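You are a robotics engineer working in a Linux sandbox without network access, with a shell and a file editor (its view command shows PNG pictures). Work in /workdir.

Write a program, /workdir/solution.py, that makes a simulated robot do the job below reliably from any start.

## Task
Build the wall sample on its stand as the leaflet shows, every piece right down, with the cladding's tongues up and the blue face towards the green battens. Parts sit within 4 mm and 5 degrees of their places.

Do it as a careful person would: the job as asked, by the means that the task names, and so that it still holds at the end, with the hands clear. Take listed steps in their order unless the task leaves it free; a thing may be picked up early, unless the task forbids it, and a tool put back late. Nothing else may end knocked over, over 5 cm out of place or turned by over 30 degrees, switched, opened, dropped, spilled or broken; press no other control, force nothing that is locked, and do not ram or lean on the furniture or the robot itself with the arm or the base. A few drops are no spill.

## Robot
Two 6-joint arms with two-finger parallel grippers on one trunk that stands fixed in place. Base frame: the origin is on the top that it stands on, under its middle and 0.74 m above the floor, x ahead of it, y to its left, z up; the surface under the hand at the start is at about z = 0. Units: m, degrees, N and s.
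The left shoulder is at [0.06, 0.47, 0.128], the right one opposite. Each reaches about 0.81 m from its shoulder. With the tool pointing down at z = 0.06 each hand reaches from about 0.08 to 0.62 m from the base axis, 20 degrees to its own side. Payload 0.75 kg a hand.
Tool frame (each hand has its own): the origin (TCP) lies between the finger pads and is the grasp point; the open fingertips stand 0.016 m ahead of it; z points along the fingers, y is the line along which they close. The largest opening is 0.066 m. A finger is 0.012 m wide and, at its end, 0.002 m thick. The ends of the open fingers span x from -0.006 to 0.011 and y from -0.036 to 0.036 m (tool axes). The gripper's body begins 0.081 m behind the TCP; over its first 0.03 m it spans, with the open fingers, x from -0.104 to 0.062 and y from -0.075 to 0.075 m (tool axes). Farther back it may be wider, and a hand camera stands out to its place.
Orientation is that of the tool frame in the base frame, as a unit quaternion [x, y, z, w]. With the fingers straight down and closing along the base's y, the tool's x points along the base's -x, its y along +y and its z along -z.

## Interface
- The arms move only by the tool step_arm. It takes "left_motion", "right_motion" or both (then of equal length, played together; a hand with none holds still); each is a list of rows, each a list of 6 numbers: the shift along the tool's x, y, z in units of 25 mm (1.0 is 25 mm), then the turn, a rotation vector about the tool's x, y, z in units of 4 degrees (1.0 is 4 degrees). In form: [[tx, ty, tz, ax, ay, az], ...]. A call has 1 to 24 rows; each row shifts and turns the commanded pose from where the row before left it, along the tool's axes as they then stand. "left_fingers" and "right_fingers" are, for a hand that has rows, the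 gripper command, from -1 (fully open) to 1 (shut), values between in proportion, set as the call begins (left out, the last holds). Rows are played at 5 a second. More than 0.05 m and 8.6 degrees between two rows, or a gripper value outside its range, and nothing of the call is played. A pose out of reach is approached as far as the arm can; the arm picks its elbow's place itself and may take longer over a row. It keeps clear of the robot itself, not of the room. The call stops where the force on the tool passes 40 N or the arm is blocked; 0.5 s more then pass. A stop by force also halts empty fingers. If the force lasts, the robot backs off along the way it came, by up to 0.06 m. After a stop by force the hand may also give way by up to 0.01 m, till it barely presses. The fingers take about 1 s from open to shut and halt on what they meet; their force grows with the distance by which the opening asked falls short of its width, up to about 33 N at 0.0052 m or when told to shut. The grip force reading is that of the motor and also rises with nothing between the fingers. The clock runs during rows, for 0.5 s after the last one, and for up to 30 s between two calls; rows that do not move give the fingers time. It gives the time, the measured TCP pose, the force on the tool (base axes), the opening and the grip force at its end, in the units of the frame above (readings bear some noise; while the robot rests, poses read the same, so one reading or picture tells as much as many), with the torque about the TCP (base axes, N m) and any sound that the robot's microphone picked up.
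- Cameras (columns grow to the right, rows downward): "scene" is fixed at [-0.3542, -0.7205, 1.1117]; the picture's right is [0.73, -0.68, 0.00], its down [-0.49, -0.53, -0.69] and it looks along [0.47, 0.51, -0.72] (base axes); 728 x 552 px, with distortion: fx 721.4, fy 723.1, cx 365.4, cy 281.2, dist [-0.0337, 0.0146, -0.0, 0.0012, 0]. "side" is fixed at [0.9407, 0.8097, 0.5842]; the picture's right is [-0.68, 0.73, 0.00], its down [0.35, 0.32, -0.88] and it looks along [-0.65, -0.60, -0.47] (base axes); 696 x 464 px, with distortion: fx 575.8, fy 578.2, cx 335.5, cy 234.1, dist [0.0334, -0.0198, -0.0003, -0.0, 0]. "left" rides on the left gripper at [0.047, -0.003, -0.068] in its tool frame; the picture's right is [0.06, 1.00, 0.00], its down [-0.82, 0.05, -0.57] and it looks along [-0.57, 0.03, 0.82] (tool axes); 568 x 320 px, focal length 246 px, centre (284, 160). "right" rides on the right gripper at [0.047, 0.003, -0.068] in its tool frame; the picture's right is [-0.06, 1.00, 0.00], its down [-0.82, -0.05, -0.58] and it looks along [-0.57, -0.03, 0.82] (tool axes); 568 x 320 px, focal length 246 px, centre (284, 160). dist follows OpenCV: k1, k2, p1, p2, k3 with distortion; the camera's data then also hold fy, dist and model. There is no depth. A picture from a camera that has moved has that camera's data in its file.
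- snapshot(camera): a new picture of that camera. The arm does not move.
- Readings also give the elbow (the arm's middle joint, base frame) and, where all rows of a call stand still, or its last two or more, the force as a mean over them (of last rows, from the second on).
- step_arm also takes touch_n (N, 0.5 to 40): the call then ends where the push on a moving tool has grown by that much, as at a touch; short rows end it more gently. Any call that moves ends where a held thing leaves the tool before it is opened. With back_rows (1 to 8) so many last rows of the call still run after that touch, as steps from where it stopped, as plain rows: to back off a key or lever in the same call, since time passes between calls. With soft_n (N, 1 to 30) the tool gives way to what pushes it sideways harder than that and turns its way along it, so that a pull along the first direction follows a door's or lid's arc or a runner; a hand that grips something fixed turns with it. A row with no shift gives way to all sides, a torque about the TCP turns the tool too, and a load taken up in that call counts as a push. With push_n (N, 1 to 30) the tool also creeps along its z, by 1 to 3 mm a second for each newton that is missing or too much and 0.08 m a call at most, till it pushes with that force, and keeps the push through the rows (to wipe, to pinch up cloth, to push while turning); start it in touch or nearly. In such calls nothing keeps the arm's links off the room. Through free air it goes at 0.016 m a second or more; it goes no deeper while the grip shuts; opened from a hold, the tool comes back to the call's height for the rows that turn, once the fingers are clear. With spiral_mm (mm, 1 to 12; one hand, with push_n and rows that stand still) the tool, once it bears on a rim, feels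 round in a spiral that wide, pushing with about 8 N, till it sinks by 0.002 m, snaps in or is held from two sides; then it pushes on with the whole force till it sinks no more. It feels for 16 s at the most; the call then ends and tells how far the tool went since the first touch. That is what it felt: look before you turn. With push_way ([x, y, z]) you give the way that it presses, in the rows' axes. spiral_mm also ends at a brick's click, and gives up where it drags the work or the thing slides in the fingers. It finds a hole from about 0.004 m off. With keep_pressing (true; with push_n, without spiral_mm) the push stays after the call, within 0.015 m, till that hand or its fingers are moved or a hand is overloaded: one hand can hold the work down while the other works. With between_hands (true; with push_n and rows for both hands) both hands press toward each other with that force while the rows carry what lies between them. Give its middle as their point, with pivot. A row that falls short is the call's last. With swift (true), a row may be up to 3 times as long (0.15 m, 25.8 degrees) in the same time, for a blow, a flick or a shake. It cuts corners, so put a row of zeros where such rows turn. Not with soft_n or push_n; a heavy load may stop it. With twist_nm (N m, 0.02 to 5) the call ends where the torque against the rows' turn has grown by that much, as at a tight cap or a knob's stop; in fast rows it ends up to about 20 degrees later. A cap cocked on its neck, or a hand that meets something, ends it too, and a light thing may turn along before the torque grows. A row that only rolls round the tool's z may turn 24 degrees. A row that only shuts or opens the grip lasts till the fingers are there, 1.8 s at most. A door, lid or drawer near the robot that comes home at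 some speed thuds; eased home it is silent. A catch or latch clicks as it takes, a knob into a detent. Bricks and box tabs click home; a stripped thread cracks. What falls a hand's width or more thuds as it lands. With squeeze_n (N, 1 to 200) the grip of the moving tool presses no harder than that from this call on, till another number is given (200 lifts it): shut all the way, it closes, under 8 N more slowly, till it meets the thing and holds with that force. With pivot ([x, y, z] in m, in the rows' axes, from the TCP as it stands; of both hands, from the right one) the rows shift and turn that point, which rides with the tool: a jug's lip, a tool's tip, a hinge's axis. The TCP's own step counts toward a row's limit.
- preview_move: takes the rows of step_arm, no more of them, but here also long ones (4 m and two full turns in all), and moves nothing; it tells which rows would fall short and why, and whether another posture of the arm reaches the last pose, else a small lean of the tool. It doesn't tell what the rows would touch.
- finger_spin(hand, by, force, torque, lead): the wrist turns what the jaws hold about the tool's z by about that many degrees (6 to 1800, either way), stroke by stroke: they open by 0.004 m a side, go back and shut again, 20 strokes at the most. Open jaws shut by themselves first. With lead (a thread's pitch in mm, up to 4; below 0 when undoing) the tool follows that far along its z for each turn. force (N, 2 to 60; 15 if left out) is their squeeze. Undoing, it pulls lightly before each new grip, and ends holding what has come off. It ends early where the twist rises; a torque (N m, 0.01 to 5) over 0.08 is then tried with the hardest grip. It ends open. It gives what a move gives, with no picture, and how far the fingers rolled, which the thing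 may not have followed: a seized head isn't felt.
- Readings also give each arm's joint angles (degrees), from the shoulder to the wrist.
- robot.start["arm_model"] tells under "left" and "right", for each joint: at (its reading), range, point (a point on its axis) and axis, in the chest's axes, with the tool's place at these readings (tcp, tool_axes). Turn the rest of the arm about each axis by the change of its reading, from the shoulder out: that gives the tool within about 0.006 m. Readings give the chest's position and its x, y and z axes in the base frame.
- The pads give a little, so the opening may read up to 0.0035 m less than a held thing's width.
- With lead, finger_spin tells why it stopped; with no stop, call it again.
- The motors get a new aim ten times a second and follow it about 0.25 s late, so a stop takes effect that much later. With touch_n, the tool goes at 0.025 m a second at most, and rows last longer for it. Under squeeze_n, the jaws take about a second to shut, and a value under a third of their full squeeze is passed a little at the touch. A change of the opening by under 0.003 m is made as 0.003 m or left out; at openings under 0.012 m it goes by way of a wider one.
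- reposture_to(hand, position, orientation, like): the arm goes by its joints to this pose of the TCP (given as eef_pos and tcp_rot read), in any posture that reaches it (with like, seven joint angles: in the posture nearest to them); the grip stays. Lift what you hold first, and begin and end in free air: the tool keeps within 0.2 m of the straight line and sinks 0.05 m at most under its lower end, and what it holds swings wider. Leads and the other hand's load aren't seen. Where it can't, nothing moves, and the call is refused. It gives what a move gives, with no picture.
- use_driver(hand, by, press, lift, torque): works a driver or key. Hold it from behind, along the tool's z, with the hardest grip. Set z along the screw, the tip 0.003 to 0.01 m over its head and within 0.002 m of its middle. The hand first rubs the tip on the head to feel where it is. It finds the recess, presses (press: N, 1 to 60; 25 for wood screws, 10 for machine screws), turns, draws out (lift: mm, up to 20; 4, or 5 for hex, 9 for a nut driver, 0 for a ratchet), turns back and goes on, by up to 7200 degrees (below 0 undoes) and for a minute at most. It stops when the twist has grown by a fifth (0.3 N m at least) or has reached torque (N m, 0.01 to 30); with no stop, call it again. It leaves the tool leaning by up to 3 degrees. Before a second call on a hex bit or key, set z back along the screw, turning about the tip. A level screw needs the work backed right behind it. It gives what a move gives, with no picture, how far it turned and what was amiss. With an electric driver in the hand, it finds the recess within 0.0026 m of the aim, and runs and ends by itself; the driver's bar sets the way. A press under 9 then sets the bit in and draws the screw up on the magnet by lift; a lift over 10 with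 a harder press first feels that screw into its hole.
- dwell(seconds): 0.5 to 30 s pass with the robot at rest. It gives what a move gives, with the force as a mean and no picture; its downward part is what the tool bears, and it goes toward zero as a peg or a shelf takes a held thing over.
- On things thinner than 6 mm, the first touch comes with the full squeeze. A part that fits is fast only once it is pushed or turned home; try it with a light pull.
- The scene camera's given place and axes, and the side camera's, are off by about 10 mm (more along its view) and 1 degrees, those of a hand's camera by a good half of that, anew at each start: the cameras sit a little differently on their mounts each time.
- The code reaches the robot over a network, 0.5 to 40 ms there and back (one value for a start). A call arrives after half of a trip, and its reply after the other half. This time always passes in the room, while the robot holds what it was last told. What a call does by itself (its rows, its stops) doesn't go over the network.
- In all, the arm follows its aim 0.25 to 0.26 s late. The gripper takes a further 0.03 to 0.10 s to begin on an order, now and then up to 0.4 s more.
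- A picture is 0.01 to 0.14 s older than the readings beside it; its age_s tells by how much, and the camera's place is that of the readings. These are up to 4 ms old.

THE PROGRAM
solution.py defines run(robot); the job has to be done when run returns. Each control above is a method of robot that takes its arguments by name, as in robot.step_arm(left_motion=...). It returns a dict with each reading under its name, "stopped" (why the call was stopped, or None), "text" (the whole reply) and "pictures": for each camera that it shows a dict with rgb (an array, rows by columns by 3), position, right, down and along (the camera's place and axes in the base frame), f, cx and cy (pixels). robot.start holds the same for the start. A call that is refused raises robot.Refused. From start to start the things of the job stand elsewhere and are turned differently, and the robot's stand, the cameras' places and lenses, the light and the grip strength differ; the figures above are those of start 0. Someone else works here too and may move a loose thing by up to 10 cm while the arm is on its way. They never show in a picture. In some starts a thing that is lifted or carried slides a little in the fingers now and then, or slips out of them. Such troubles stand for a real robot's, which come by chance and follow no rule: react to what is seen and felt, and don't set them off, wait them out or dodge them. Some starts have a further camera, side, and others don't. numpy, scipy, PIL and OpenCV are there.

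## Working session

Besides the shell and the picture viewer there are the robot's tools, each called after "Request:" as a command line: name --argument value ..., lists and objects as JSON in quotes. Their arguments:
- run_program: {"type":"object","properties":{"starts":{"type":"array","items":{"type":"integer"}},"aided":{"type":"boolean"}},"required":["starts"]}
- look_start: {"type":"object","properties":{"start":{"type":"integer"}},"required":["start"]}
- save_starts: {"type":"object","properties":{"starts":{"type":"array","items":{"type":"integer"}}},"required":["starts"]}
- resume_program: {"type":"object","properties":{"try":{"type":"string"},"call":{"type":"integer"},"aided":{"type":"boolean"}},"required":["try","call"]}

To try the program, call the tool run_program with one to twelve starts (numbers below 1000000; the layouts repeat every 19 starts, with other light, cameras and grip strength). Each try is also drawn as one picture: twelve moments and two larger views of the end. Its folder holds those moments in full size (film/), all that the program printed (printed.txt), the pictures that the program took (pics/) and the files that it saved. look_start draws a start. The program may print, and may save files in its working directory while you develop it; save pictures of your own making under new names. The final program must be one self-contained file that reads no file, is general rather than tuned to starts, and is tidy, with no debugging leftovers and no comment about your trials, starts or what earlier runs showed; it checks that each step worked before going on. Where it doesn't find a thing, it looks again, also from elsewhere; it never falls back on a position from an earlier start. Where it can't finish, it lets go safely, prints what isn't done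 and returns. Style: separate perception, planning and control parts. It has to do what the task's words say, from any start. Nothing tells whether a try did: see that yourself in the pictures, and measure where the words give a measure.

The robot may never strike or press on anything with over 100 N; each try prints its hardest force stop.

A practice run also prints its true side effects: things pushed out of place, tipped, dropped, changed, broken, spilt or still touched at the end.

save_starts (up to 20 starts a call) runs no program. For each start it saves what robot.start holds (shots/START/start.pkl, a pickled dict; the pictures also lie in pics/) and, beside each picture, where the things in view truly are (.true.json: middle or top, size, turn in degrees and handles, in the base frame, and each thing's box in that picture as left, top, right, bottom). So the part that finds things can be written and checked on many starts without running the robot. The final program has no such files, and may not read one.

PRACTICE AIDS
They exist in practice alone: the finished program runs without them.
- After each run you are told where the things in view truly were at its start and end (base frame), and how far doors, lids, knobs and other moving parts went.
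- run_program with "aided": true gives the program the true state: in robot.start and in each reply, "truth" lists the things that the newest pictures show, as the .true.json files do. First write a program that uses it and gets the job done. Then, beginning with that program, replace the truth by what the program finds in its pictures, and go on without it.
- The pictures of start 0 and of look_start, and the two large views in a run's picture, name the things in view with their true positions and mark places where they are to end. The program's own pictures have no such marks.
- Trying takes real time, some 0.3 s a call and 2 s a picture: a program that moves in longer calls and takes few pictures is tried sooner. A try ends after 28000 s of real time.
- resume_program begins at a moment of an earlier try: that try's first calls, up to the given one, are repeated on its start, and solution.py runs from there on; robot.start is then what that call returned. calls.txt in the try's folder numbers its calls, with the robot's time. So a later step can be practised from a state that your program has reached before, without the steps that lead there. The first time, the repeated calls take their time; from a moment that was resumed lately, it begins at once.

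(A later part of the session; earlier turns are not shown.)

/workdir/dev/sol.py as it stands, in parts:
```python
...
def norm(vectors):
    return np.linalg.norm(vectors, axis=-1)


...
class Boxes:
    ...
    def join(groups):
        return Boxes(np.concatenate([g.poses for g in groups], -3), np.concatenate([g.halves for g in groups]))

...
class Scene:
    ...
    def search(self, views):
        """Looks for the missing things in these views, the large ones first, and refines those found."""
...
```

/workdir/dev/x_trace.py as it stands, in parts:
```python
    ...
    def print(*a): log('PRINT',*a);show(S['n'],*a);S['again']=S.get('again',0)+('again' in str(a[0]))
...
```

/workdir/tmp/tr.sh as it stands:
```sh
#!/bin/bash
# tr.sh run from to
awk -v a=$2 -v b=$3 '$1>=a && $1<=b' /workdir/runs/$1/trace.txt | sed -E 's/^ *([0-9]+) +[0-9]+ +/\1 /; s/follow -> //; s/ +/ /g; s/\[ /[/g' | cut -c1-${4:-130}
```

View /workdir/tmp/a.png

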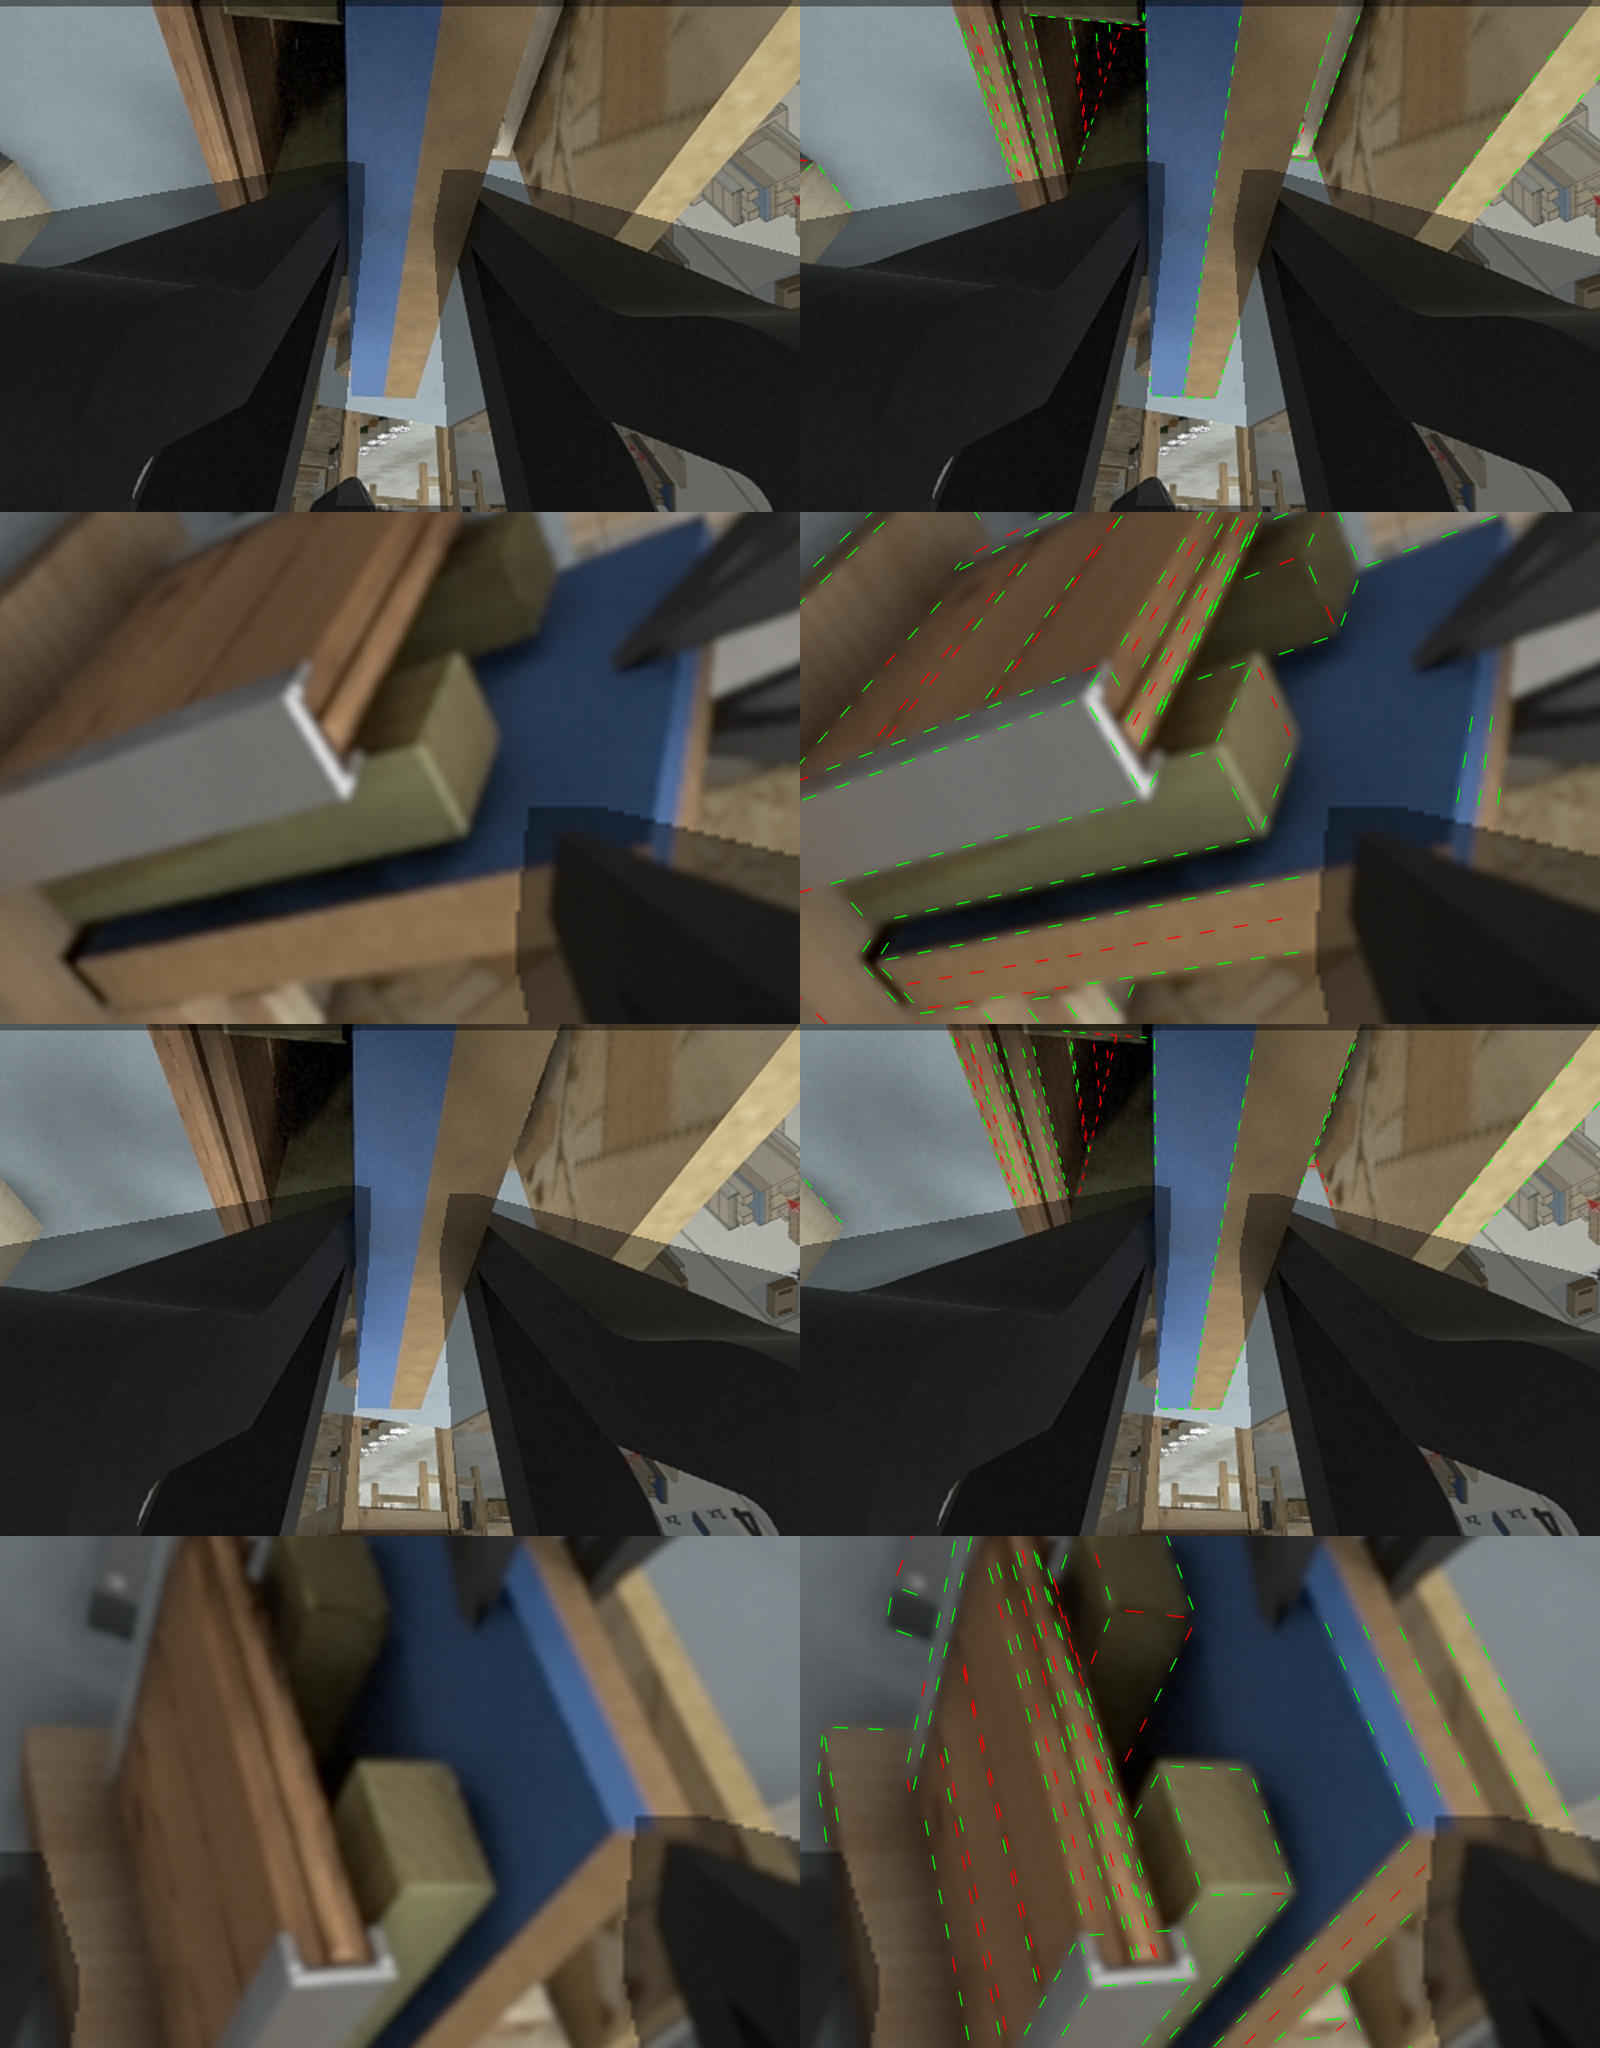

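```bash
cd /workdir; tmp/tr.sh 018_start36 245 341 120 | grep -v "see . stand" | head -150
```

```text
245 see r claddi n46 q 0.39/0.39 d [0. 0. 0. 0. -0. 0.] err[-0.1 -0.8 2.6] yaw0.1 tilt 0.6/3
246 lT n1 e[0.5 1. 1.8] dq[0 -3 0 2 1 -3] F[0 1 8]
247 see r claddi n41 q 0.35/0.45 d [0. 0. 0. 0. -0. -0.] err[-0.5 -1.2 4. ] yaw0.3 tilt 0.2/5
248 lT n1 e[-0. 1.4 8.1] dq[0 -9 -3 2 5 -2] F[-2 5 16]
249 see r claddi n39 q 0.21/0.55 d [-0.6 3.7 -3.7 9.9 0.3 -0.2] err[-0.3 -0.5 2.3] yaw-0.0 tilt 10.5/11
250 see l claddi n117 q 0.53/0.56 d [0.4 -0.8 -1.2 0.7 0.1 0.2] err[0.3 -1.7 0.8] yaw0.2 tilt 11.3/11
251 see r claddi n33 q 0.57/0.57 d [-0.1 0.1 0. -0.1 0.1 -0. ] err[0.2 -1.5 0.9] yaw0.3 tilt 11.1/11
252 lT n3 e[-1. 0.3 -1.2] dq[0 0 2 -1 -1 0] F[0 1 -7]
253 l n2 e[-0.7 -0.6 -0.4] dq[-2 0 0 2 0 -4] F[-4 9 -4]
254 l n1 e[1. 0.4 0.1] dq[1 1 -2 1 2 -2] F[-4 6 -4]
255 l n1 e[0.3 -0. -1.1] dq[1 0 2 -3 -2 0] F[6 -10 2]
256 see l claddi n114 q 0.59/0.59 d [0.1 -1.2 -0.5 -0.3 -0. 0. ] err[-0.1 -2.5 0.4] yaw0.2 tilt 0.4/1
257 see r claddi n46 q 0.43/0.44 d [0.1 0. -0.1 0.3 -0.1 -0. ] err[-0. -2.7 0.3] yaw0.1 tilt 0.5/1
258 lT n1 e[-0.5 1.3 2.4] dq[0 -4 1 1 2 1] F[2 -1 9]
259 see r claddi n38 q 0.37/0.45 d [0. -0. 0. -0. 0. 0.] err[0.1 -2.3 2.6] yaw-0.1 tilt 0.1/3
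260 lT n1 e[-1.1 2.2 8.1] dq[0 -9 -3 1 8 0] F[0 2 16]
261 see r claddi n35 q 0.22/0.46 d [-0.5 5.3 -2.8 8.3 0.1 0.1] err[-0.8 -0.1 2.3] yaw0.1 tilt 8.6/9
262 see l claddi n120 q 0.58/0.60 d [0.4 -4.2 -0.4 0.2 0. -0. ] err[-0.1 -4.1 1.3] yaw0.1 tilt 8.8/9
263 see r claddi n28 q 0.42/0.46 d [-0.1 0.7 -0.7 -0.1 0. 0. ] err[-0.3 -3.4 0.7] yaw0.1 tilt 8.7/9
264 lT n2 e[-0.7 0.5 -0.7] dq[-1 0 2 1 0 -1] F[1 0 -7]
265 l n2 e[0. 0.2 -0.1] dq[-1 0 0 3 1 -1] F[-6 11 -6]
266 see l claddi n118 q 0.59/0.60 d [0.1 0.4 -0.2 0.3 0. 0. ] err[0.3 -3.2 0.8] yaw0.1 tilt 0.4/0
267 see r claddi n42 q 0.46/0.46 d [0. 0.4 -0.6 0.1 -0.2 0.1] err[0.2 -3.1 0.3] yaw0.1 tilt 0.4/0
268 lT n1 e[0.8 -0.5 5.8] dq[1 -2 -7 0 5 0] F[0 0 9]
269 see r claddi n43 q 0.49/0.49 d [0.2 0.2 0.1 0.3 -0.1 -0. ] err[-0.3 -3.4 0.8] yaw-0.0 tilt 0.8/1
270 see l claddi n120 q 0.58/0.59 d [0.2 0.5 -0.1 0.3 0.1 0.1] err[0. -3.1 0.6] yaw0.1 tilt 1.1/1
271 see r claddi n42 q 0.47/0.49 d [-0. 0. -0.1 0. -0.1 0. ] err[-0.1 -3.2 0.6] yaw0.0 tilt 1.2/1
272 lT n1 e[-0.2 -0.7 1. ] dq[0 2 -4 0 4 0] F[-5 8 -6]
272 post_observer 
273 fingers -> 66.0 reads 65.9 force 0.1
275 r n1 e[0.4 0.3 -0.9] dq[1 1 -1 -3 -2 -1] F[7 6 -3] q[47 -2 124 93 39 112]
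277 r n1 e[-0.1 -0.3 1. ] dq[3 -1 0 -7 -1 5] F[1 2 -5] q[73 -9 80 11 70 71]
278 l n1 e[0.2 -0.6 0.3] dq[0 3 -5 0 4 1] F[-5 11 -6]
279 see l claddi n120 q 0.59/0.58 d [-0.1 -0.2 -0. -0.1 0. -0. ] err[-0.5 -2.1 0.7] yaw-0.0 tilt 0.2/1
280 see r claddi n46 q 0.65/0.65 d [-0.1 0.7 -0.1 -0.2 0. 0. ] err[-0.6 -1.6 0.4] yaw-0.0 tilt 0.4/1
281 l n1 e[0.2 -0.3 -0.4] dq[0 0 1 1 -3 0] F[8 -12 3]
282 see l claddi n121 q 0.58/0.58 d [-0.2 0.2 0.1 0.1 0. -0. ] err[-0.7 -2.3 0.4] yaw-0.0 tilt 0.2/0
283 see r claddi n44 q 0.66/0.68 d [-0.1 0.4 -0.1 -0. 0. 0. ] err[-0.9 -1.7 0.1] yaw0.0 tilt 0.2/0
284 lT n1 e[-0.2 -0.2 0.2] dq[0 -1 2 0 -2 -1] F[2 -2 4]
285 see r claddi n37 q 0.49/0.49 d [-0. -0. 0. 0. 0. 0.] err[-0.4 -1.5 0.3] yaw0.0 tilt 0.2/0
286 lT n1 e[-0.2 0.1 0.6] dq[0 -2 1 0 -1 0] F[0 -2 4]
287 see r claddi n37 q 0.44/0.53 d [0. 0.1 0. 0.1 0. 0. ] err[-0.7 -1.4 1. ] yaw-0.0 tilt 0.3/0
288 lT n1 e[-0.4 -0. 0.6] dq[1 0 -1 -3 2 0] F[1 -2 3]
289 lT n1 e[0.2 0.3 -1.7] dq[1 2 1 -1 -1 0] F[2 -3 3]
290 lT n1 e[0.1 0.4 0.7] dq[1 -1 1 -1 0 1] F[0 -1 3]
291 lT n1 e[0.1 0.4 0.1] dq[1 -1 1 -1 -1 2] F[0 -1 4]
292 lT n1 e[-0.3 0.3 0.8] dq[0 -1 0 0 1 1] F[1 0 4]
293 lT n1 e[-0.3 0.4 1. ] dq[0 -2 0 0 1 0] F[0 0 3]
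294 lT n1 e[-0.2 0.1 1.2] dq[0 -1 -1 -1 2 0] F[1 -1 4]
295 lT n1 e[-0.3 0.2 1.4] dq[0 -2 0 -1 2 0] F[0 0 5]
296 lT n1 e[-0.2 0.3 1.8] dq[0 -2 0 -1 2 0] F[0 1 4]
297 lT n1 e[-0.5 0.3 6.6] dq[1 -7 -3 -2 8 1] F[1 0 14]
298 see l claddi n102 q 0.65/0.66 d [0.2 0. 0.1 -0. 0. 0. ] err[-0.2 -1.3 0.4] yaw0.0 tilt 0.2/0
300 lT n9 e[0.4 -0.4 -0.2] dq[0 1 -1 -1 0 -1] F[1 1 -6]
301 l n1 e[-0.3 -0.2 1.2] dq[0 -1 0 -1 0 1] F[-2 4 -3]
302 see l claddi n124 q 0.61/0.60 d [0. -0.1 0. -0.1 0. 0.1] err[-0.3 -2.3 0.2] yaw-0.1 tilt 0.2/0
303 see r claddi n44 q 0.59/0.62 d [-0.1 0.4 0. -0.2 0. 0.1] err[-0.4 -1.9 0.1] yaw-0.0 tilt 0.1/0
304 lT n1 e[-0.2 0.1 1.7] dq[0 0 -3 0 4 1] F[-1 -2 5]
305 see r claddi n40 q 0.45/0.44 d [0. 0.1 -0.1 0.2 0. 0.1] err[-0.7 -1.1 0.8] yaw-0.0 tilt 0.1/0
306 lT n1 e[0. 0.2 -1. ] dq[0 1 0 0 1 -1] F[-1 2 2]
307 see r claddi n37 q 0.47/0.54 d [0. 0.1 0.3 0. -0. 0.1] err[-1. -0.9 0.7] yaw0.3 tilt 0.0/0
308 lT n1 e[-0.3 -0. 0.3] dq[0 2 -3 -1 5 0] F[0 -3 4]
309 lT n1 e[-0.1 -0.3 1.1] dq[1 2 -5 -2 6 2] F[-1 -2 5]
310 lT n1 e[-0.6 0.2 0.1] dq[-1 0 0 1 2 2] F[1 -2 3]
311 lT n1 e[-0.3 0.1 0.4] dq[-1 0 -1 1 2 1] F[0 -1 4]
312 lT n1 e[0.4 0. 0.5] dq[1 1 -3 -1 4 1] F[-1 -1 3]
313 lT n1 e[0.4 0.1 0.1] dq[1 1 -1 -1 2 -1] F[1 0 4]
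314 lT n1 e[-0.2 0.1 0.1] dq[0 1 -2 -1 3 0] F[1 -2 4]
315 lT n1 e[0. -0.1 0.6] dq[1 1 -2 -3 3 4] F[1 -1 3]
316 lT n1 e[-0. -0.2 0.3] dq[0 2 -4 -1 6 3] F[0 -1 4]
317 lT n1 e[0. -0. 5.2] dq[-1 -4 -5 2 9 1] F[1 0 11]
318 see l claddi n100 q 0.64/0.64 d [0.1 0. -0. -0. -0. 0.1] err[-0.5 -1. -0. ] yaw-0.1 tilt 0.2/0
320 lT n9 e[-4. -0.4 -23.6] dq[0 22 12 -10 -3 -2] F[3 -3 -24]
321 l n2 e[-5.6 -0.3 -22.8] dq[0 21 13 -15 -1 2] F[1 -2 -24]
322 l n2 e[-1.8 -0.2 -9.5] dq[0 8 6 -5 -2 2] F[2 -6 -23]
323 l n1 e[-0.4 0.1 -3.5] dq[0 5 -1 -1 4 -1] F[3 -2 -24]
324 l n1 e[0.4 -0.8 -0.3] dq[0 -1 2 0 -4 -3] F[11 -20 -13]
325 see l claddi n124 q 0.38/0.46 d [0.1 1. 5.2 -5.6 -0.1 -0.7] err[0.4 5.1 6.8] yaw-0.4 tilt 5.2/2
326 see r claddi n48 q 0.18/0.45 d [0.2 -5.1 -5.3 4. -0.2 -0.3] err[0.5 -2.1 2.1] yaw-0.7 tilt 1.2/2
327 l n1 e[0.2 -0.5 -0.2] dq[0 2 -3 0 2 3] F[13 -19 -12]
328 see l claddi n128 q 0.55/0.59 d [-1.5 -1.7 -1.5 -0.3 -0.1 -0.7] err[-0.7 -0.2 0.5] yaw-0.9 tilt 0.4/3
329 see r claddi n47 q 0.43/0.45 d [0.2 0.5 -0.3 -0.1 0. 0.2] err[-0.5 0.3 0.2] yaw-0.7 tilt 0.5/3
330 l n1 e[0.2 0.5 -1.6] dq[0 2 0 0 1 1] F[10 -16 -14]
331 l n1 e[0.2 0.4 0.3] dq[0 -1 1 1 0 -4] F[5 -8 -18]
332 see l claddi n128 q 0.58/0.60 d [-0.2 -0.1 0.3 0.1 -0.1 -0.2] err[-0.2 -0. 0.5] yaw0.2 tilt 0.2/3
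333 see r claddi n47 q 0.41/0.46 d [0.2 0.3 -0. 0. 0. 0.1] err[0. 0.2 -0.5] yaw0.3 tilt 0.2/3
334 lT n1 e[0.2 -0.5 2.4] dq[0 -3 0 0 -2 -1] F[4 -8 -11]
335 see r claddi n40 q 0.44/0.46 d [0.1 0.3 -0. 0.1 0.1 0.1] err[0.5 1.9 0.2] yaw0.2 tilt 0.6/4
336 lT n1 e[0.3 0.1 4.4] dq[0 -6 0 1 -2 1] F[3 -5 -2]
337 see r claddi n37 q 0.43/0.45 d [0.3 -0. -0.1 0. -0.1 0.1] err[-0.1 0.5 -0.8] yaw0.1 tilt 0.8/4
338 lT n2 e[-2.5 -2.5 18.6] dq[-7 -17 -10 6 5 3] F[2 -6 6]
339 see l claddi n125 q 0.57/0.55 d [0. 0.3 0.2 0.1 0.2 -0.1] err[-0.8 -12.1 7.1] yaw0.4 tilt 2.2/3
340 see r claddi n35 q 0.13/0.50 d [-0.9 8. -8.3 3.1 -0.1 -1. ] err[-2.3 -5.4 -1.4] yaw-0.7 tilt 5.4/3
341 lT n3 e[1.7 2.5 22.7] dq[-1 -24 -6 10 -2 -3] F[-1 1 -6]
341 insert raised Setback('it does not go in')
341 PRINT Trying the cladding board again: it does not go in.
341 recover 
341 back_off 
```

```bash
cd /workdir; for f in runs/01[68]_*/trace.txt; do awk -v f=$(echo $f | cut -d/ -f2) '/next_move/{last=$0} /left the tool|slipped out/ && /STOPPED|watch raised|take raised|insert raised/ && !seen[$1]++ {gsub(/ +/," ",last); s=$0; gsub(/ +/," ",s); print f, substr(last,1,110); print "      ", substr(s,1,210)}' $f; done
```

```text
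016_start12  790 2106 next_move -> top plate right w58 lean0 cost14 at[ 144.6 -211. 21.1] grasp[ 0. 0. 21.] spot[253.6 -70
        803 2148 STOPPED stopped in row 11 (right hand): the held thing left the tool; the commanded pose is now the measured one
016_start4  526 1524 next_move -> fibre board right w22 lean60 cost16 at[444.1 43.4 165. ] grasp[ 0. 0. 165.] spot[ 357.1
        543 1557 STOPPED stopped in row 5 (right hand): the held thing left the tool; the commanded pose is now the measured one
018_start21  296 925 next_move -> cladding board left w19 lean0 cost2 at[269.8 -63.8 33. ] grasp[ 0. 0. 33.] 
        317 987 STOPPED stopped in row 5 (left hand): the held thing left the tool; the commanded pose is now the measured one [([0.243, -0.045, 0.1277], 0.0, [4.1, -12.7, 3.2])] sition: [0.0001, -0.0001, 0.1281]
018_start27  283 925 next_move -> cladding board left w19 lean30 cost10 at[475.7 -32.2 33.2] grasp[ 0. 32. 33.] spot[500.4
        309 1026 STOPPED stopped in row 9 (left hand): the held thing left the tool; the commanded pose is now the measured one [([0.5095, 0.5215, 0.1041], 0.0, [1.5, -0.2, -0.3])] .0001, 0.0001, 0.128]
018_start27  361 1215 next_move -> cladding board left w19 lean14 cost4 at[135.9 167. 33. ] grasp[ 0. -32. 33.] 
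        384 1272 STOPPED stopped in row 6 (left hand): the held thing left the tool; the commanded pose is now the measured one [([0.1246, 0.1673, 0.1034], 0.0, [-0.1, -3.2, 0.3])] osition: [-0.0001, 0.0001, 0.128]
018_start36  643 1904 next_move -> fibre board left w22 lean14 cost1 at[290.6 308. 171.5] grasp[ 0. 0. 165.] 
        831 2325 STOPPED stopped in row 17 (left hand): the held thing left the tool; the commanded pose is now the measured one [([0.5084, 0.474, 0.2077], 0.0, [-4.6, 0.5, -3.0])] position: [0.0, 0.0002, 0.1279]
018_start37  94 500 next_move -> plasterboard left w12 lean60 cost8 at[496.8 482.4 113. ] grasp[ 0. 0. 113.] 
        111 539 STOPPED stopped in row 7 (left hand): the held thing left the tool; the commanded pose is now the measured one [([0.5263, 0.4186, 0.2497], 0.0, [-0.5, -1.1, 0.0])] hest position: [0.0, 0.0, 0.1278]
```

```bash
cd /workdir; tmp/tr.sh 018_start37 100 160 130 | grep -v "see . \(stand\|rack\|leaf\)" | head -42; echo; tmp/tr.sh 016_start4 535 560 130 | grep -v "see . \(stand\|rack\|leaf\)" | head -24; echo;  tmp/tr.sh 018_start21 308 319 130 | grep -v "see . \(stand\|rack\|leaf\)" | head -20;  echo;  tmp/tr.sh 018_start27 298 310 130 | grep -v "see . \(stand\|rack\|leaf\)" | head -20
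```

```text
100 l n1 e[1.2 0.6 0.9] dq[0 0 -3 1 -1 -1] F[9 5 -3]
101 see l plaste n56 q 0.86/0.86 d [-0. -0.3 0.2 -0.2 -0. -0. ] err[2.2 -1.3 -0.1] yaw0.1 tilt 0.5/0
102 l n1 e[-0.6 -0.3 0.2] dq[1 -1 3 -4 1 4] F[8 3 -1]
103 lT n1 e[0. 0.4 -0.2] dq[0 0 -1 2 -1 -2] F[-1 0 3]
104 lT n1 e[-0.8 -0.4 0.5] dq[0 -1 1 -1 2 2] F[1 1 4]
105 lT n1 e[-1.2 -0.3 -0.4] dq[0 -1 3 -1 0 -1] F[-2 0 3]
106 see l plaste n52 q 0.87/0.88 d [-0.2 0.2 0.1 -0.1 -0. -0.1] err[1.9 -1.2 -0. ] yaw0.0 tilt 0.5/0
107 fingers -> 0.0 reads 11.9 force 31.9
107 grip -> slid [1.4 0. -0.3 0. 0.3 -0. ]
107 back_off 
108 lT n1 e[0.2 0.5 -2.7] dq[0 4 -1 1 -1 0] F[1 0 -8]
109 l n2 e[-0. 0.5 -1.5] dq[0 2 0 2 -1 -3] F[0 0 -8]
110 see l plaste n20 q 0.92/0.93 d [0.2 -0.6 0.6 -0.3 0.1 0.1] err[1.5 -1.4 1.3] yaw-0.3 tilt 1.1/1
110 insert 
111 STOPPED stopped in row 7 (left hand): the held thing left the tool; the commanded pose is now the measured one [([0.5263, 0.41
111 follow raised Setback('the left arm stopped: stopped in row 7 (left hand): the held thing left the tool; the commanded pose is
111 insert raised Setback('the left arm stopped: stopped in row 7 (left hand): the held thing left the tool; the commanded pose is
111 PRINT Trying the plasterboard again: the left arm stopped: stopped in row 7 (left hand): the held thing left the tool; the com
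111 recover 
111 let_go 
112 fingers -> 12.5 reads 12.0 force 0.0
112 back_off 
113 lT n1 e[1.2 0.8 -3.2] dq[1 3 3 -4 -2 4] F[1 -1 -6]
114 l n4 e[0.8 1.6 -1.8] dq[2 1 2 -1 -3 1] F[1 0 -5]
114 seat plasterboard
114 lose plasterboard
114 seat -> False
116 tour 
117 l n1 e[0.9 2.1 2.8] dq[5 5 -10 -7 5 -2] F[0 -1 -6] q[32 1 65 -42 120 -99]
120 l n1 e[-2.2 -3.1 -4.9] dq[-20 3 10 12 -1 -15] F[2 -4 4] q[-60 -25 95 17 108 47]
122 l n1 e[-0.9 -1. 2.8] dq[-3 5 -10 1 9 0] F[-1 6 -7] q[-66 -17 87 18 112 -90]
124 l n1 e[1.5 0.9 -0.3] dq[5 -1 2 -2 -3 4] F[-4 2 -4] q[-51 -10 77 -3 118 -88]
126 l n1 e[0.7 -0.8 -1.4] dq[2 1 1 -4 -2 -2] F[-8 2 -6] q[-28 -3 73 14 117 -82]
128 l n1 e[-2.6 2.1 -1.2] dq[22 -3 4 -9 0 17] F[3 -2 2] q[22 -35 95 -1 115 2]
130 r n1 e[3.1 0.8 -1.8] dq[2 13 -14 -2 9 2] F[-10 -2 -9] q[9 9 54 14 113 -84]
133 r n1 e[-2.7 1.6 -7.7] dq[12 -1 16 -15 -7 4] F[4 11 10] q[71 2 61 2 97 99]
134 see l batten n27 q 0.83/0.85 d [-0.4 -0.6 -0.1 -0.1 0.1 -0. ] err[1.4 0.8 0.2] yaw-0.6 tilt 0.2/0
134 see l strand n16 q 0.83/0.84 d [-0. -1. 0.9 -0.1 0. 0.1] err[1. -0.9 0.1] yaw-0.3 tilt 0.1/0
134 see l batten n32 q 0.71/0.72 d [0.1 -1. 0.4 -0.2 -0.1 0.1] err[1.6 0.4 0.2] yaw-0.6 tilt 0.2/0
134 see l batten n33 q 0.75/0.76 d [0.7 -0.9 1.3 -0.2 -0.1 0. ] err[1.8 -1.9 -0.5] yaw-0.3 tilt 0.1/0
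134 see l strand n24 q 0.70/0.71 d [0.2 -0.2 -0. -0. 0. 0. ] err[1. -0.9 0.1] yaw-0.3 tilt 0.1/0
134 see l fibre n32 q 0.86/0.86 d [0.2 -0.6 0.1 -0. -0. -0. ] err[0.4 -1. 0.6] yaw-0.3 tilt 0.1/0

535 r n1 e[-0.3 0.6 -3.8] dq[1 3 1 0 -1 -1] F[16 13 2]
536 r n1 e[1. -0.4 -0.5] dq[-1 3 -4 1 3 2] F[0 1 -5]
537 rT n1 e[-0.1 -0.4 -1.4] dq[0 -2 7 4 -3 -7] F[17 12 1]
538 rT n1 e[-0.1 0.4 -0.2] dq[0 -2 5 3 -4 -3] F[0 -1 4]
539 rT n1 e[-0.9 0.3 0.6] dq[1 -1 2 2 -1 -2] F[1 1 4]
540 see r fibre n70 q 0.85/0.85 d [0.1 -0.1 0.1 0.1 0. -0.1] err[-1.2 -0.7 0.1] yaw0.1 tilt 0.3/0
541 fingers -> 0.0 reads 21.6 force 24.2
541 grip -> slid [0.5 0. -0.9 0. 0.1 0. ]
541 back_off 
542 rT n1 e[0.2 -0.4 -5.1] dq[0 2 3 -2 -2 -1] F[2 0 -7]
543 STOPPED stopped in row 5 (right hand): the held thing left the tool; the commanded pose is now the measured one
543 follow raised Setback('the right arm stopped: stopped in row 5 (right hand): the held thing left the tool; the commanded pose 
543 back_off raised Setback('the right arm stopped: stopped in row 5 (right hand): the held thing left the tool; the commanded pos
543 take raised Setback('the right arm stopped: stopped in row 5 (right hand): the held thing left the tool; the commanded pose is
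543 PRINT Trying the fibre board again: the right arm stopped: stopped in row 5 (right hand): the held thing left the tool; the co
543 recover 
543 let_go 
544 fingers -> 22.0 reads 22.0 force 0.1
544 back_off 
545 rT n1 e[-0. 0.2 -0.4] dq[0 0 1 -1 -1 1] F[3 3 -2]
546 r n3 e[0.4 0.6 -2.1] dq[0 2 1 1 -2 -5] F[-12 -10 -4]
546 seat fibre board
546 lose fibre board
546 seat -> False

308 lT n1 e[-0.9 1.3 -3.3] dq[0 0 6 0 -2 1] F[-2 6 2]
309 lT n1 e[-0.6 0.5 -2.5] dq[0 3 0 0 1 1] F[-2 3 2]
310 see l claddi n272 q 0.57/0.57 d [0.2 0.3 0.3 -0.4 0. -0. ] err[-1.3 -0. -0.3] yaw-0.2 tilt 0.2/0
311 l n1 e[1.2 -1.1 0.1] dq[0 9 -17 1 11 -1] F[-8 18 -1]
312 l n1 e[-0.4 0.6 -1.8] dq[0 2 0 -1 2 1] F[9 -22 -2]
313 fingers -> 0.0 reads 18.0 force 33.4
313 grip -> slid [0.6 0. -1.6 0. 0.1 0. ]
313 back_off 
314 lT n1 e[-0.7 -0.3 -1.4] dq[0 0 3 -3 -3 2] F[0 -2 -6]
315 l n2 e[0.2 0.4 -1.2] dq[0 -3 9 1 -7 3] F[1 -1 -5]
316 see l claddi n214 q 0.55/0.55 d [0.2 0.2 -0. -0. 0.1 -0.1] err[-0.6 0.1 -0.2] yaw0.1 tilt 0.1/0
316 insert 
317 STOPPED stopped in row 5 (left hand): the held thing left the tool; the commanded pose is now the measured one [([0.243, -0.04
317 follow raised Setback('the left arm stopped: stopped in row 5 (left hand): the held thing left the tool; the commanded pose is
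317 insert raised Setback('the left arm stopped: stopped in row 5 (left hand): the held thing left the tool; the commanded pose is
317 PRINT Trying the cladding board again: the left arm stopped: stopped in row 5 (left hand): the held thing left the tool; the c
317 recover 
317 let_go 
318 fingers -> 19.0 reads 19.0 force 0.0
318 back_off 

298 lT n1 e[0.8 -1.1 1.9] dq[0 1 -4 0 0 -5] F[2 -1 4]
299 lT n1 e[0.5 -1.2 1.1] dq[0 3 -7 -2 3 -2] F[1 -2 4]
300 see l claddi n217 q 0.65/0.65 d [0.3 -0.1 0.2 0. -0.1 -0. ] err[-0.9 -0.3 -0.5] yaw-0.1 tilt 0.6/0
301 fingers -> 0.0 reads 18.2 force 24.9
301 grip -> slid [-0.5 0. -0.8 0. -0.2 -0. ]
301 back_off 
302 lT n1 e[0.3 -0.9 -3.3] dq[-1 5 -4 1 -1 -2] F[2 -1 -6]
303 l n6 e[0.7 -0.2 0.6] dq[-1 1 -4 4 1 -3] F[-14 13 -4]
304 see l claddi n147 q 0.64/0.63 d [-0.2 -0.2 0.5 -0.4 -0. -0.1] err[-1.4 0.5 -0. ] yaw0.2 tilt 0.3/0
304 set_down 
305 r n1 e[0.3 -1. -0.5] dq[-2 0 1 0 -1 -2] F[-5 0 -7] q[-20 -35 95 0 115 0]
306 l n1 e[-0.3 6. -5.6] dq[9 -12 32 -12 -10 7] F[2 -2 -3] q[-23 35 34 -22 90 -85]
307 l n1 e[0.8 -1.4 1.5] dq[2 2 -6 -8 2 -1] F[14 -4 3] q[-11 27 45 -3 92 -23]
308 l n1 e[1.5 -0.4 -1.5] dq[2 0 1 -6 -6 -2] F[14 -3 2] q[-5 19 70 32 89 29]
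309 STOPPED stopped in row 9 (left hand): the held thing left the tool; the commanded pose is now the measured one [([0.5095, 0.52
309 follow raised Setback('the left arm stopped: stopped in row 9 (left hand): the held thing left the tool; the commanded pose is
309 set_down raised Setback('the left arm stopped: stopped in row 9 (left hand): the held thing left the tool; the commanded pose 
309 PRINT Trying the cladding board again: the left arm stopped: stopped in row 9 (left hand): the held thing left the tool; the c
309 recover 
309 let_go 
```

```bash
cd /workdir; cat > tmp/slides.py <<'E'
import sys,re,glob,numpy as np
for f in sorted(glob.glob(f'runs/{sys.argv[1]}_*/trace.txt')):
    s=f.split('/')[1];held=False;out=[];touch=False
    for l in open(f):
        w=l.split()
        if len(w)<3 or not w[0].isdigit(): continue
        if w[2]=='next_move' and len(w)>5: kind=w[4][:6];hand=[x for x in w if x in('left','right')][0][0];g=re.search(r'grasp\[(.*?)\]',l).group(1).split()
        if w[2]=='grip': held=True;touch=False;n0=int(w[0])
        if w[2]=='let_go': held=False
        if w[2]=='follow' and w[4].endswith('T') and int(w[0])>n0+2 if held else False: touch=True
        if 'left the tool' in l and w[2]=='STOPPED': out.append(f'{w[0]} {kind} OUT')
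        if held and not touch and w[2]=='see' and w[3]==hand and w[4]==kind[:len(w[4])]:
            d=np.array(re.search(r' d \[(.*?)\]',l).group(1).split(),float)
            if np.linalg.norm(d[:3])>3.5 or np.abs(d[3:]).max()>2.5: out.append(f'{w[0]}(+{int(w[0])-n0}) {kind} g{",".join(g)} {d.round().astype(int)}'.replace('  ',' '))
    print(s,'; '.join(out))
E
python3 tmp/slides.py '01[68]'; tmp/tr.sh 018_start37 134 175 150 | grep -E "next_move|search|SWITCH|plaste" | head
```

```text
016_start12 140(+12) strand g0.,0.,150. [ 0 0 -6 0 0 0]; 201(+11) claddi g0.,-32.,33. [1 4 3 2 0 0]; 260(+9) claddi g0.,0.,33. [-1 -3 -3 -1 0 0]; 442(+10) batten g-6.,0.,154. [-26  0 -8  0  8  0]; 576(+11) insula g0.,0.,108. [-1 0 -7 0 0 0]; 751(+10) stud g0.,0.,142. [-1 -1 -6 0 0 0]; 803 top OUT; 878(+10) top g0.,0.,21. [ 0 -3 2 0 0 0]
016_start16 141(+11) strand g0.,0.,150. [-2 -3 -1 0 0 0]; 221(+12) claddi g0.,-32.,33. [-1 4 5 2 0 0]; 396(+10) batten g-6.,0.,154. [ 6 0 1 0 -2 0]; 508(+9) fibre g0.,0.,158. [ 0 -4 2 -2 0 0]; 802(+11) top g0.,0.,21. [ 0 -4 4 -1 0 0]
016_start3 351(+10) batten g-6.,0.,148. [-4 2 -1 0 0 0]; 387(+3) batten g-6.,0.,154. [-3 1 -1 0 1 0]; 522(+11) batten g-6.,0.,140. [12 0 0 0 -3 0]; 752(+11) stud g0.,0.,142. [-4 0 2 0 2 0]
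016_start4 87(+11) plaste g0.,0.,113. [ 0 0 -5 0 0 0]; 144(+16) strand g0.,0.,143. [ 1 -10 -1 -4 -1  0]; 385(+11) batten g-6.,0.,140. [ 3 1 -3 0 -2 0]; 472(+14) batten g-6.,0.,140. [ 6 0 -2 0 -3 0]; 543 fibre OUT; 809(+3) stud g0.,0.,142. [-4 0 1 0 2 0]
016_start5 89(+12) plaste g0.,0.,106. [ 0 -1 6 0 0 0]; 666(+8) insula g0.,0.,85. [ 1 -2 4 -2 0 0]; 877(+6) top g0.,0.,21. [ 0 0 -6 0 0 0]
016_start9 
018_start19 
018_start20 475(+16) batten g-6.,0.,154. [-12  0  4  0  5  0]
018_start21 89(+12) plaste g0.,0.,106. [ 0 -4 0 -2 0 0]; 96(+19) plaste g0.,0.,106. [0 3 3 2 0 0]; 157(+10) strand g0.,0.,150. [ 0 11 -1 4 0 0]; 169(+22) strand g0.,0.,150. [ 0 -4 -2 -2 0 0]; 288(+6) claddi g0.,0.,33. [ 0 -2 -6 -3 0 0]; 317 claddi OUT; 495(+10) claddi g0.,-20.,33. [ 1 5 -1 -1 0 -1]; 751(+10) insula g0.,0.,108. [ 5 0 -2 0 -3 -1]; 830(+3) insula g0.,0.,108. [-17  0  2  0  4  0]; 833(+6) insula g0.,0.,108. [16 1 -8 0 -2 -2]; 856(+3) insula g0.,0.,108. [-8 0 -6 0 5 0]; 872(+19) insula g0.,0.,108. [-2 -1 -6 0 0 0]; 988(+15) insula g0.,0.,108. [-3 0 -3 0 0 0]; 1065(+15) stud g0.,0.,139. [-11 -1 -3  0  5  0]
018_start25 447(+11) batten g-6.,0.,154. [ 5 1 -1 0 -2 0]; 498(+19) fibre g0.,0.,165. [ 0 -3 3 -1 0 0]; 562(+17) insula g0.,0.,108. [-4 0 -7 0 1 0]; 568(+23) insula g0.,0.,108. [-2 0 -7 0 0 0]; 870(+11) top g0.,0.,28. [ 0 -5 5 -1 0 0]
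018_start27 199(+19) strand g0.,0.,150. [ 1 -4 4 -1 0 0]; 309 claddi OUT; 384 claddi OUT; 657(+16) batten g-6.,0.,154. [-7 1 0 0 3 0]; 669(+28) batten g-6.,0.,154. [-8 -1 1 0 3 0]; 675(+34) batten g-6.,0.,154. [-10  0  2  0  4  0]; 791(+14) batten g-6.,0.,154. [-9 1 -1 0 3 0]; 1183(+11) stud g0.,0.,142. [ 3 0 2 0 -1 0]
018_start29 90(+16) plaste g0.,0.,113. [ 1 -1 3 -1 0 0]; 302(+3) claddi g0.,0.,33. [ 0 -1 -9 -3 0 1]; 431(+3) batten g-6.,0.,140. [ 2 1 -4 0 2 0]; 440(+12) batten g-6.,0.,140. [-1 0 8 0 0 0]; 447(+19) batten g-6.,0.,140. [-23 -2 -8  0  6  0]; 459(+31) batten g-6.,0.,140. [-13  0 -1  0  6  0]; 465(+37) batten g-6.,0.,140. [-10  0  0  0  5  0]; 777(+10) insula g0.,0.,108. [-4 -2 10 -1 2 0]; 855(+10) stud g0.,0.,142. [ 2 -3 0 0 -1 0]; 862(+17) stud g0.,0.,142. [-3 2 -1 1 2 0]; 1040(+10) top g0.,0.,28. [ 0 0 -2 4 0 0]
018_start30 166(+12) strand g0.,0.,143. [ 0 13 -6 4 0 0]; 426(+11) batten g0.,0.,154. [ 0 5 -2 1 0 0]; 433(+18) batten g0.,0.,154. [ 2 -1 -3 0 -1 0]; 499(+20) batten g-6.,0.,140. [ 3 -1 3 0 -1 0]; 807(+11) stud g0.,0.,139. [16 1 -1 0 -7 0]; 915(+3) stud g0.,0.,142. [-4 1 1 0 2 0]; 923(+11) stud g0.,0.,142. [ 0 -2 -4 0 0 0]
018_start32 86(+12) plaste g0.,0.,113. [-1 -4 3 -2 0 0]; 182(+7) strand g0.,0.,135. [ 0 -16 -5 -6  0  0]; 526(+11) batten g-6.,0.,140. [-2 -2 -2 -1 0 0]; 533(+18) batten g-6.,0.,140. [ 4 -1 3 0 -2 0]; 613(+10) batten g-6.,0.,154. [-12  0 -5  0  4  0]; 782(+10) insula g0.,0.,108. [ 2 -1 3 0 -3 1]; 925(+3) stud g0.,0.,80. [-12  0  1  0  0  0]
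018_start33 
018_start34 93(+17) plaste g0.,0.,106. [0 1 4 0 0 0]; 144(+11) strand g0.,0.,150. [ 0 -1 -7 -1 0 0]; 215(+13) claddi g0.,-32.,33. [ 1 4 -2 0 0 0]; 320(+9) claddi g0.,0.,33. [ 1 -8 2 -3 0 0]; 407(+17) claddi g0.,0.,33. [ 0 -1 8 -1 -1 0]; 498(+11) batten g-6.,0.,154. [-12 -1  2  0  4  0]; 633(+16) insula g0.,0.,108. [-2 0 -4 0 1 0]; 662(+3) insula g0.,0.,108. [ 2 1 4 0 -1 0]; 749(+11) stud g0.,0.,139. [14 0 3 0 -5 0]
018_start36 86(+10) plaste g0.,0.,106. [ 3 -4 -2 -2 -1 0]; 573(+11) batten g-6.,0.,154. [-10  0 -1  0  4  0]; 831 fibre OUT
018_start37 111 plaste OUT; 157(+12) plaste g0.,0.,113. [-2 0 -4 -1 0 -1]; 164(+19) plaste g0.,0.,113. [ 0 -3 3 -2 0 0]; 996(+10) fibre g0.,0.,165. [ 1 1 -4 0 0 0]; 1120(+14) insula g0.,0.,108. [ 2 0 -6 0 0 0]
134 search 7
134 search -> missing []
134 next_move -> plasterboard left w12 lean60 cost11 at[545.4 395.2 113. ] grasp[0. 0. 113.] 
138 see l plaste n53 q 0.83/0.83 d [-0.9 -0.4 -0.3 0.1 0. -0.1] err[2.9 -2.6 -0.4] yaw-0.6 tilt 0.2/0
140 see l plaste n59 q 0.83/0.84 d [0.1 -0.1 0.2 -0.1 0. 0. ] err[2.9 -2.5 -0.4] yaw-0.6 tilt 0.0/0
144 see l plaste n52 q 0.85/0.87 d [-0.1 0.1 0.2 -0.1 -0. 0.1] err[2.6 -2.5 -0.3] yaw-0.5 tilt 0.0/0
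148 see l plaste n18 q 0.91/0.92 d [0.2 -0.9 0.7 -0.5 0.1 0.3] err[2.6 -2.4 0.5] yaw-0.4 tilt 0.4/1
157 see l plaste n27 q 0.00/0.86 d [-1.5 -0.4 -3.5 -0.6 0.2 -0.8] err[-0.4 -1.9 1.1] yaw-0.5 tilt 0.9/0
158 see r plaste n53 q 0.67/0.67 d [0.6 3.3 -0.5 0.8 -0.2 0.1] err[-0.3 0.4 0.6] yaw-0.3 tilt 0.1/0
164 see l plaste n25 q 0.38/0.92 d [0.5 -3.1 2.6 -1.7 0.1 0.5] err[-1.2 -0.2 1. ] yaw-0.7 tilt 1.8/1
```

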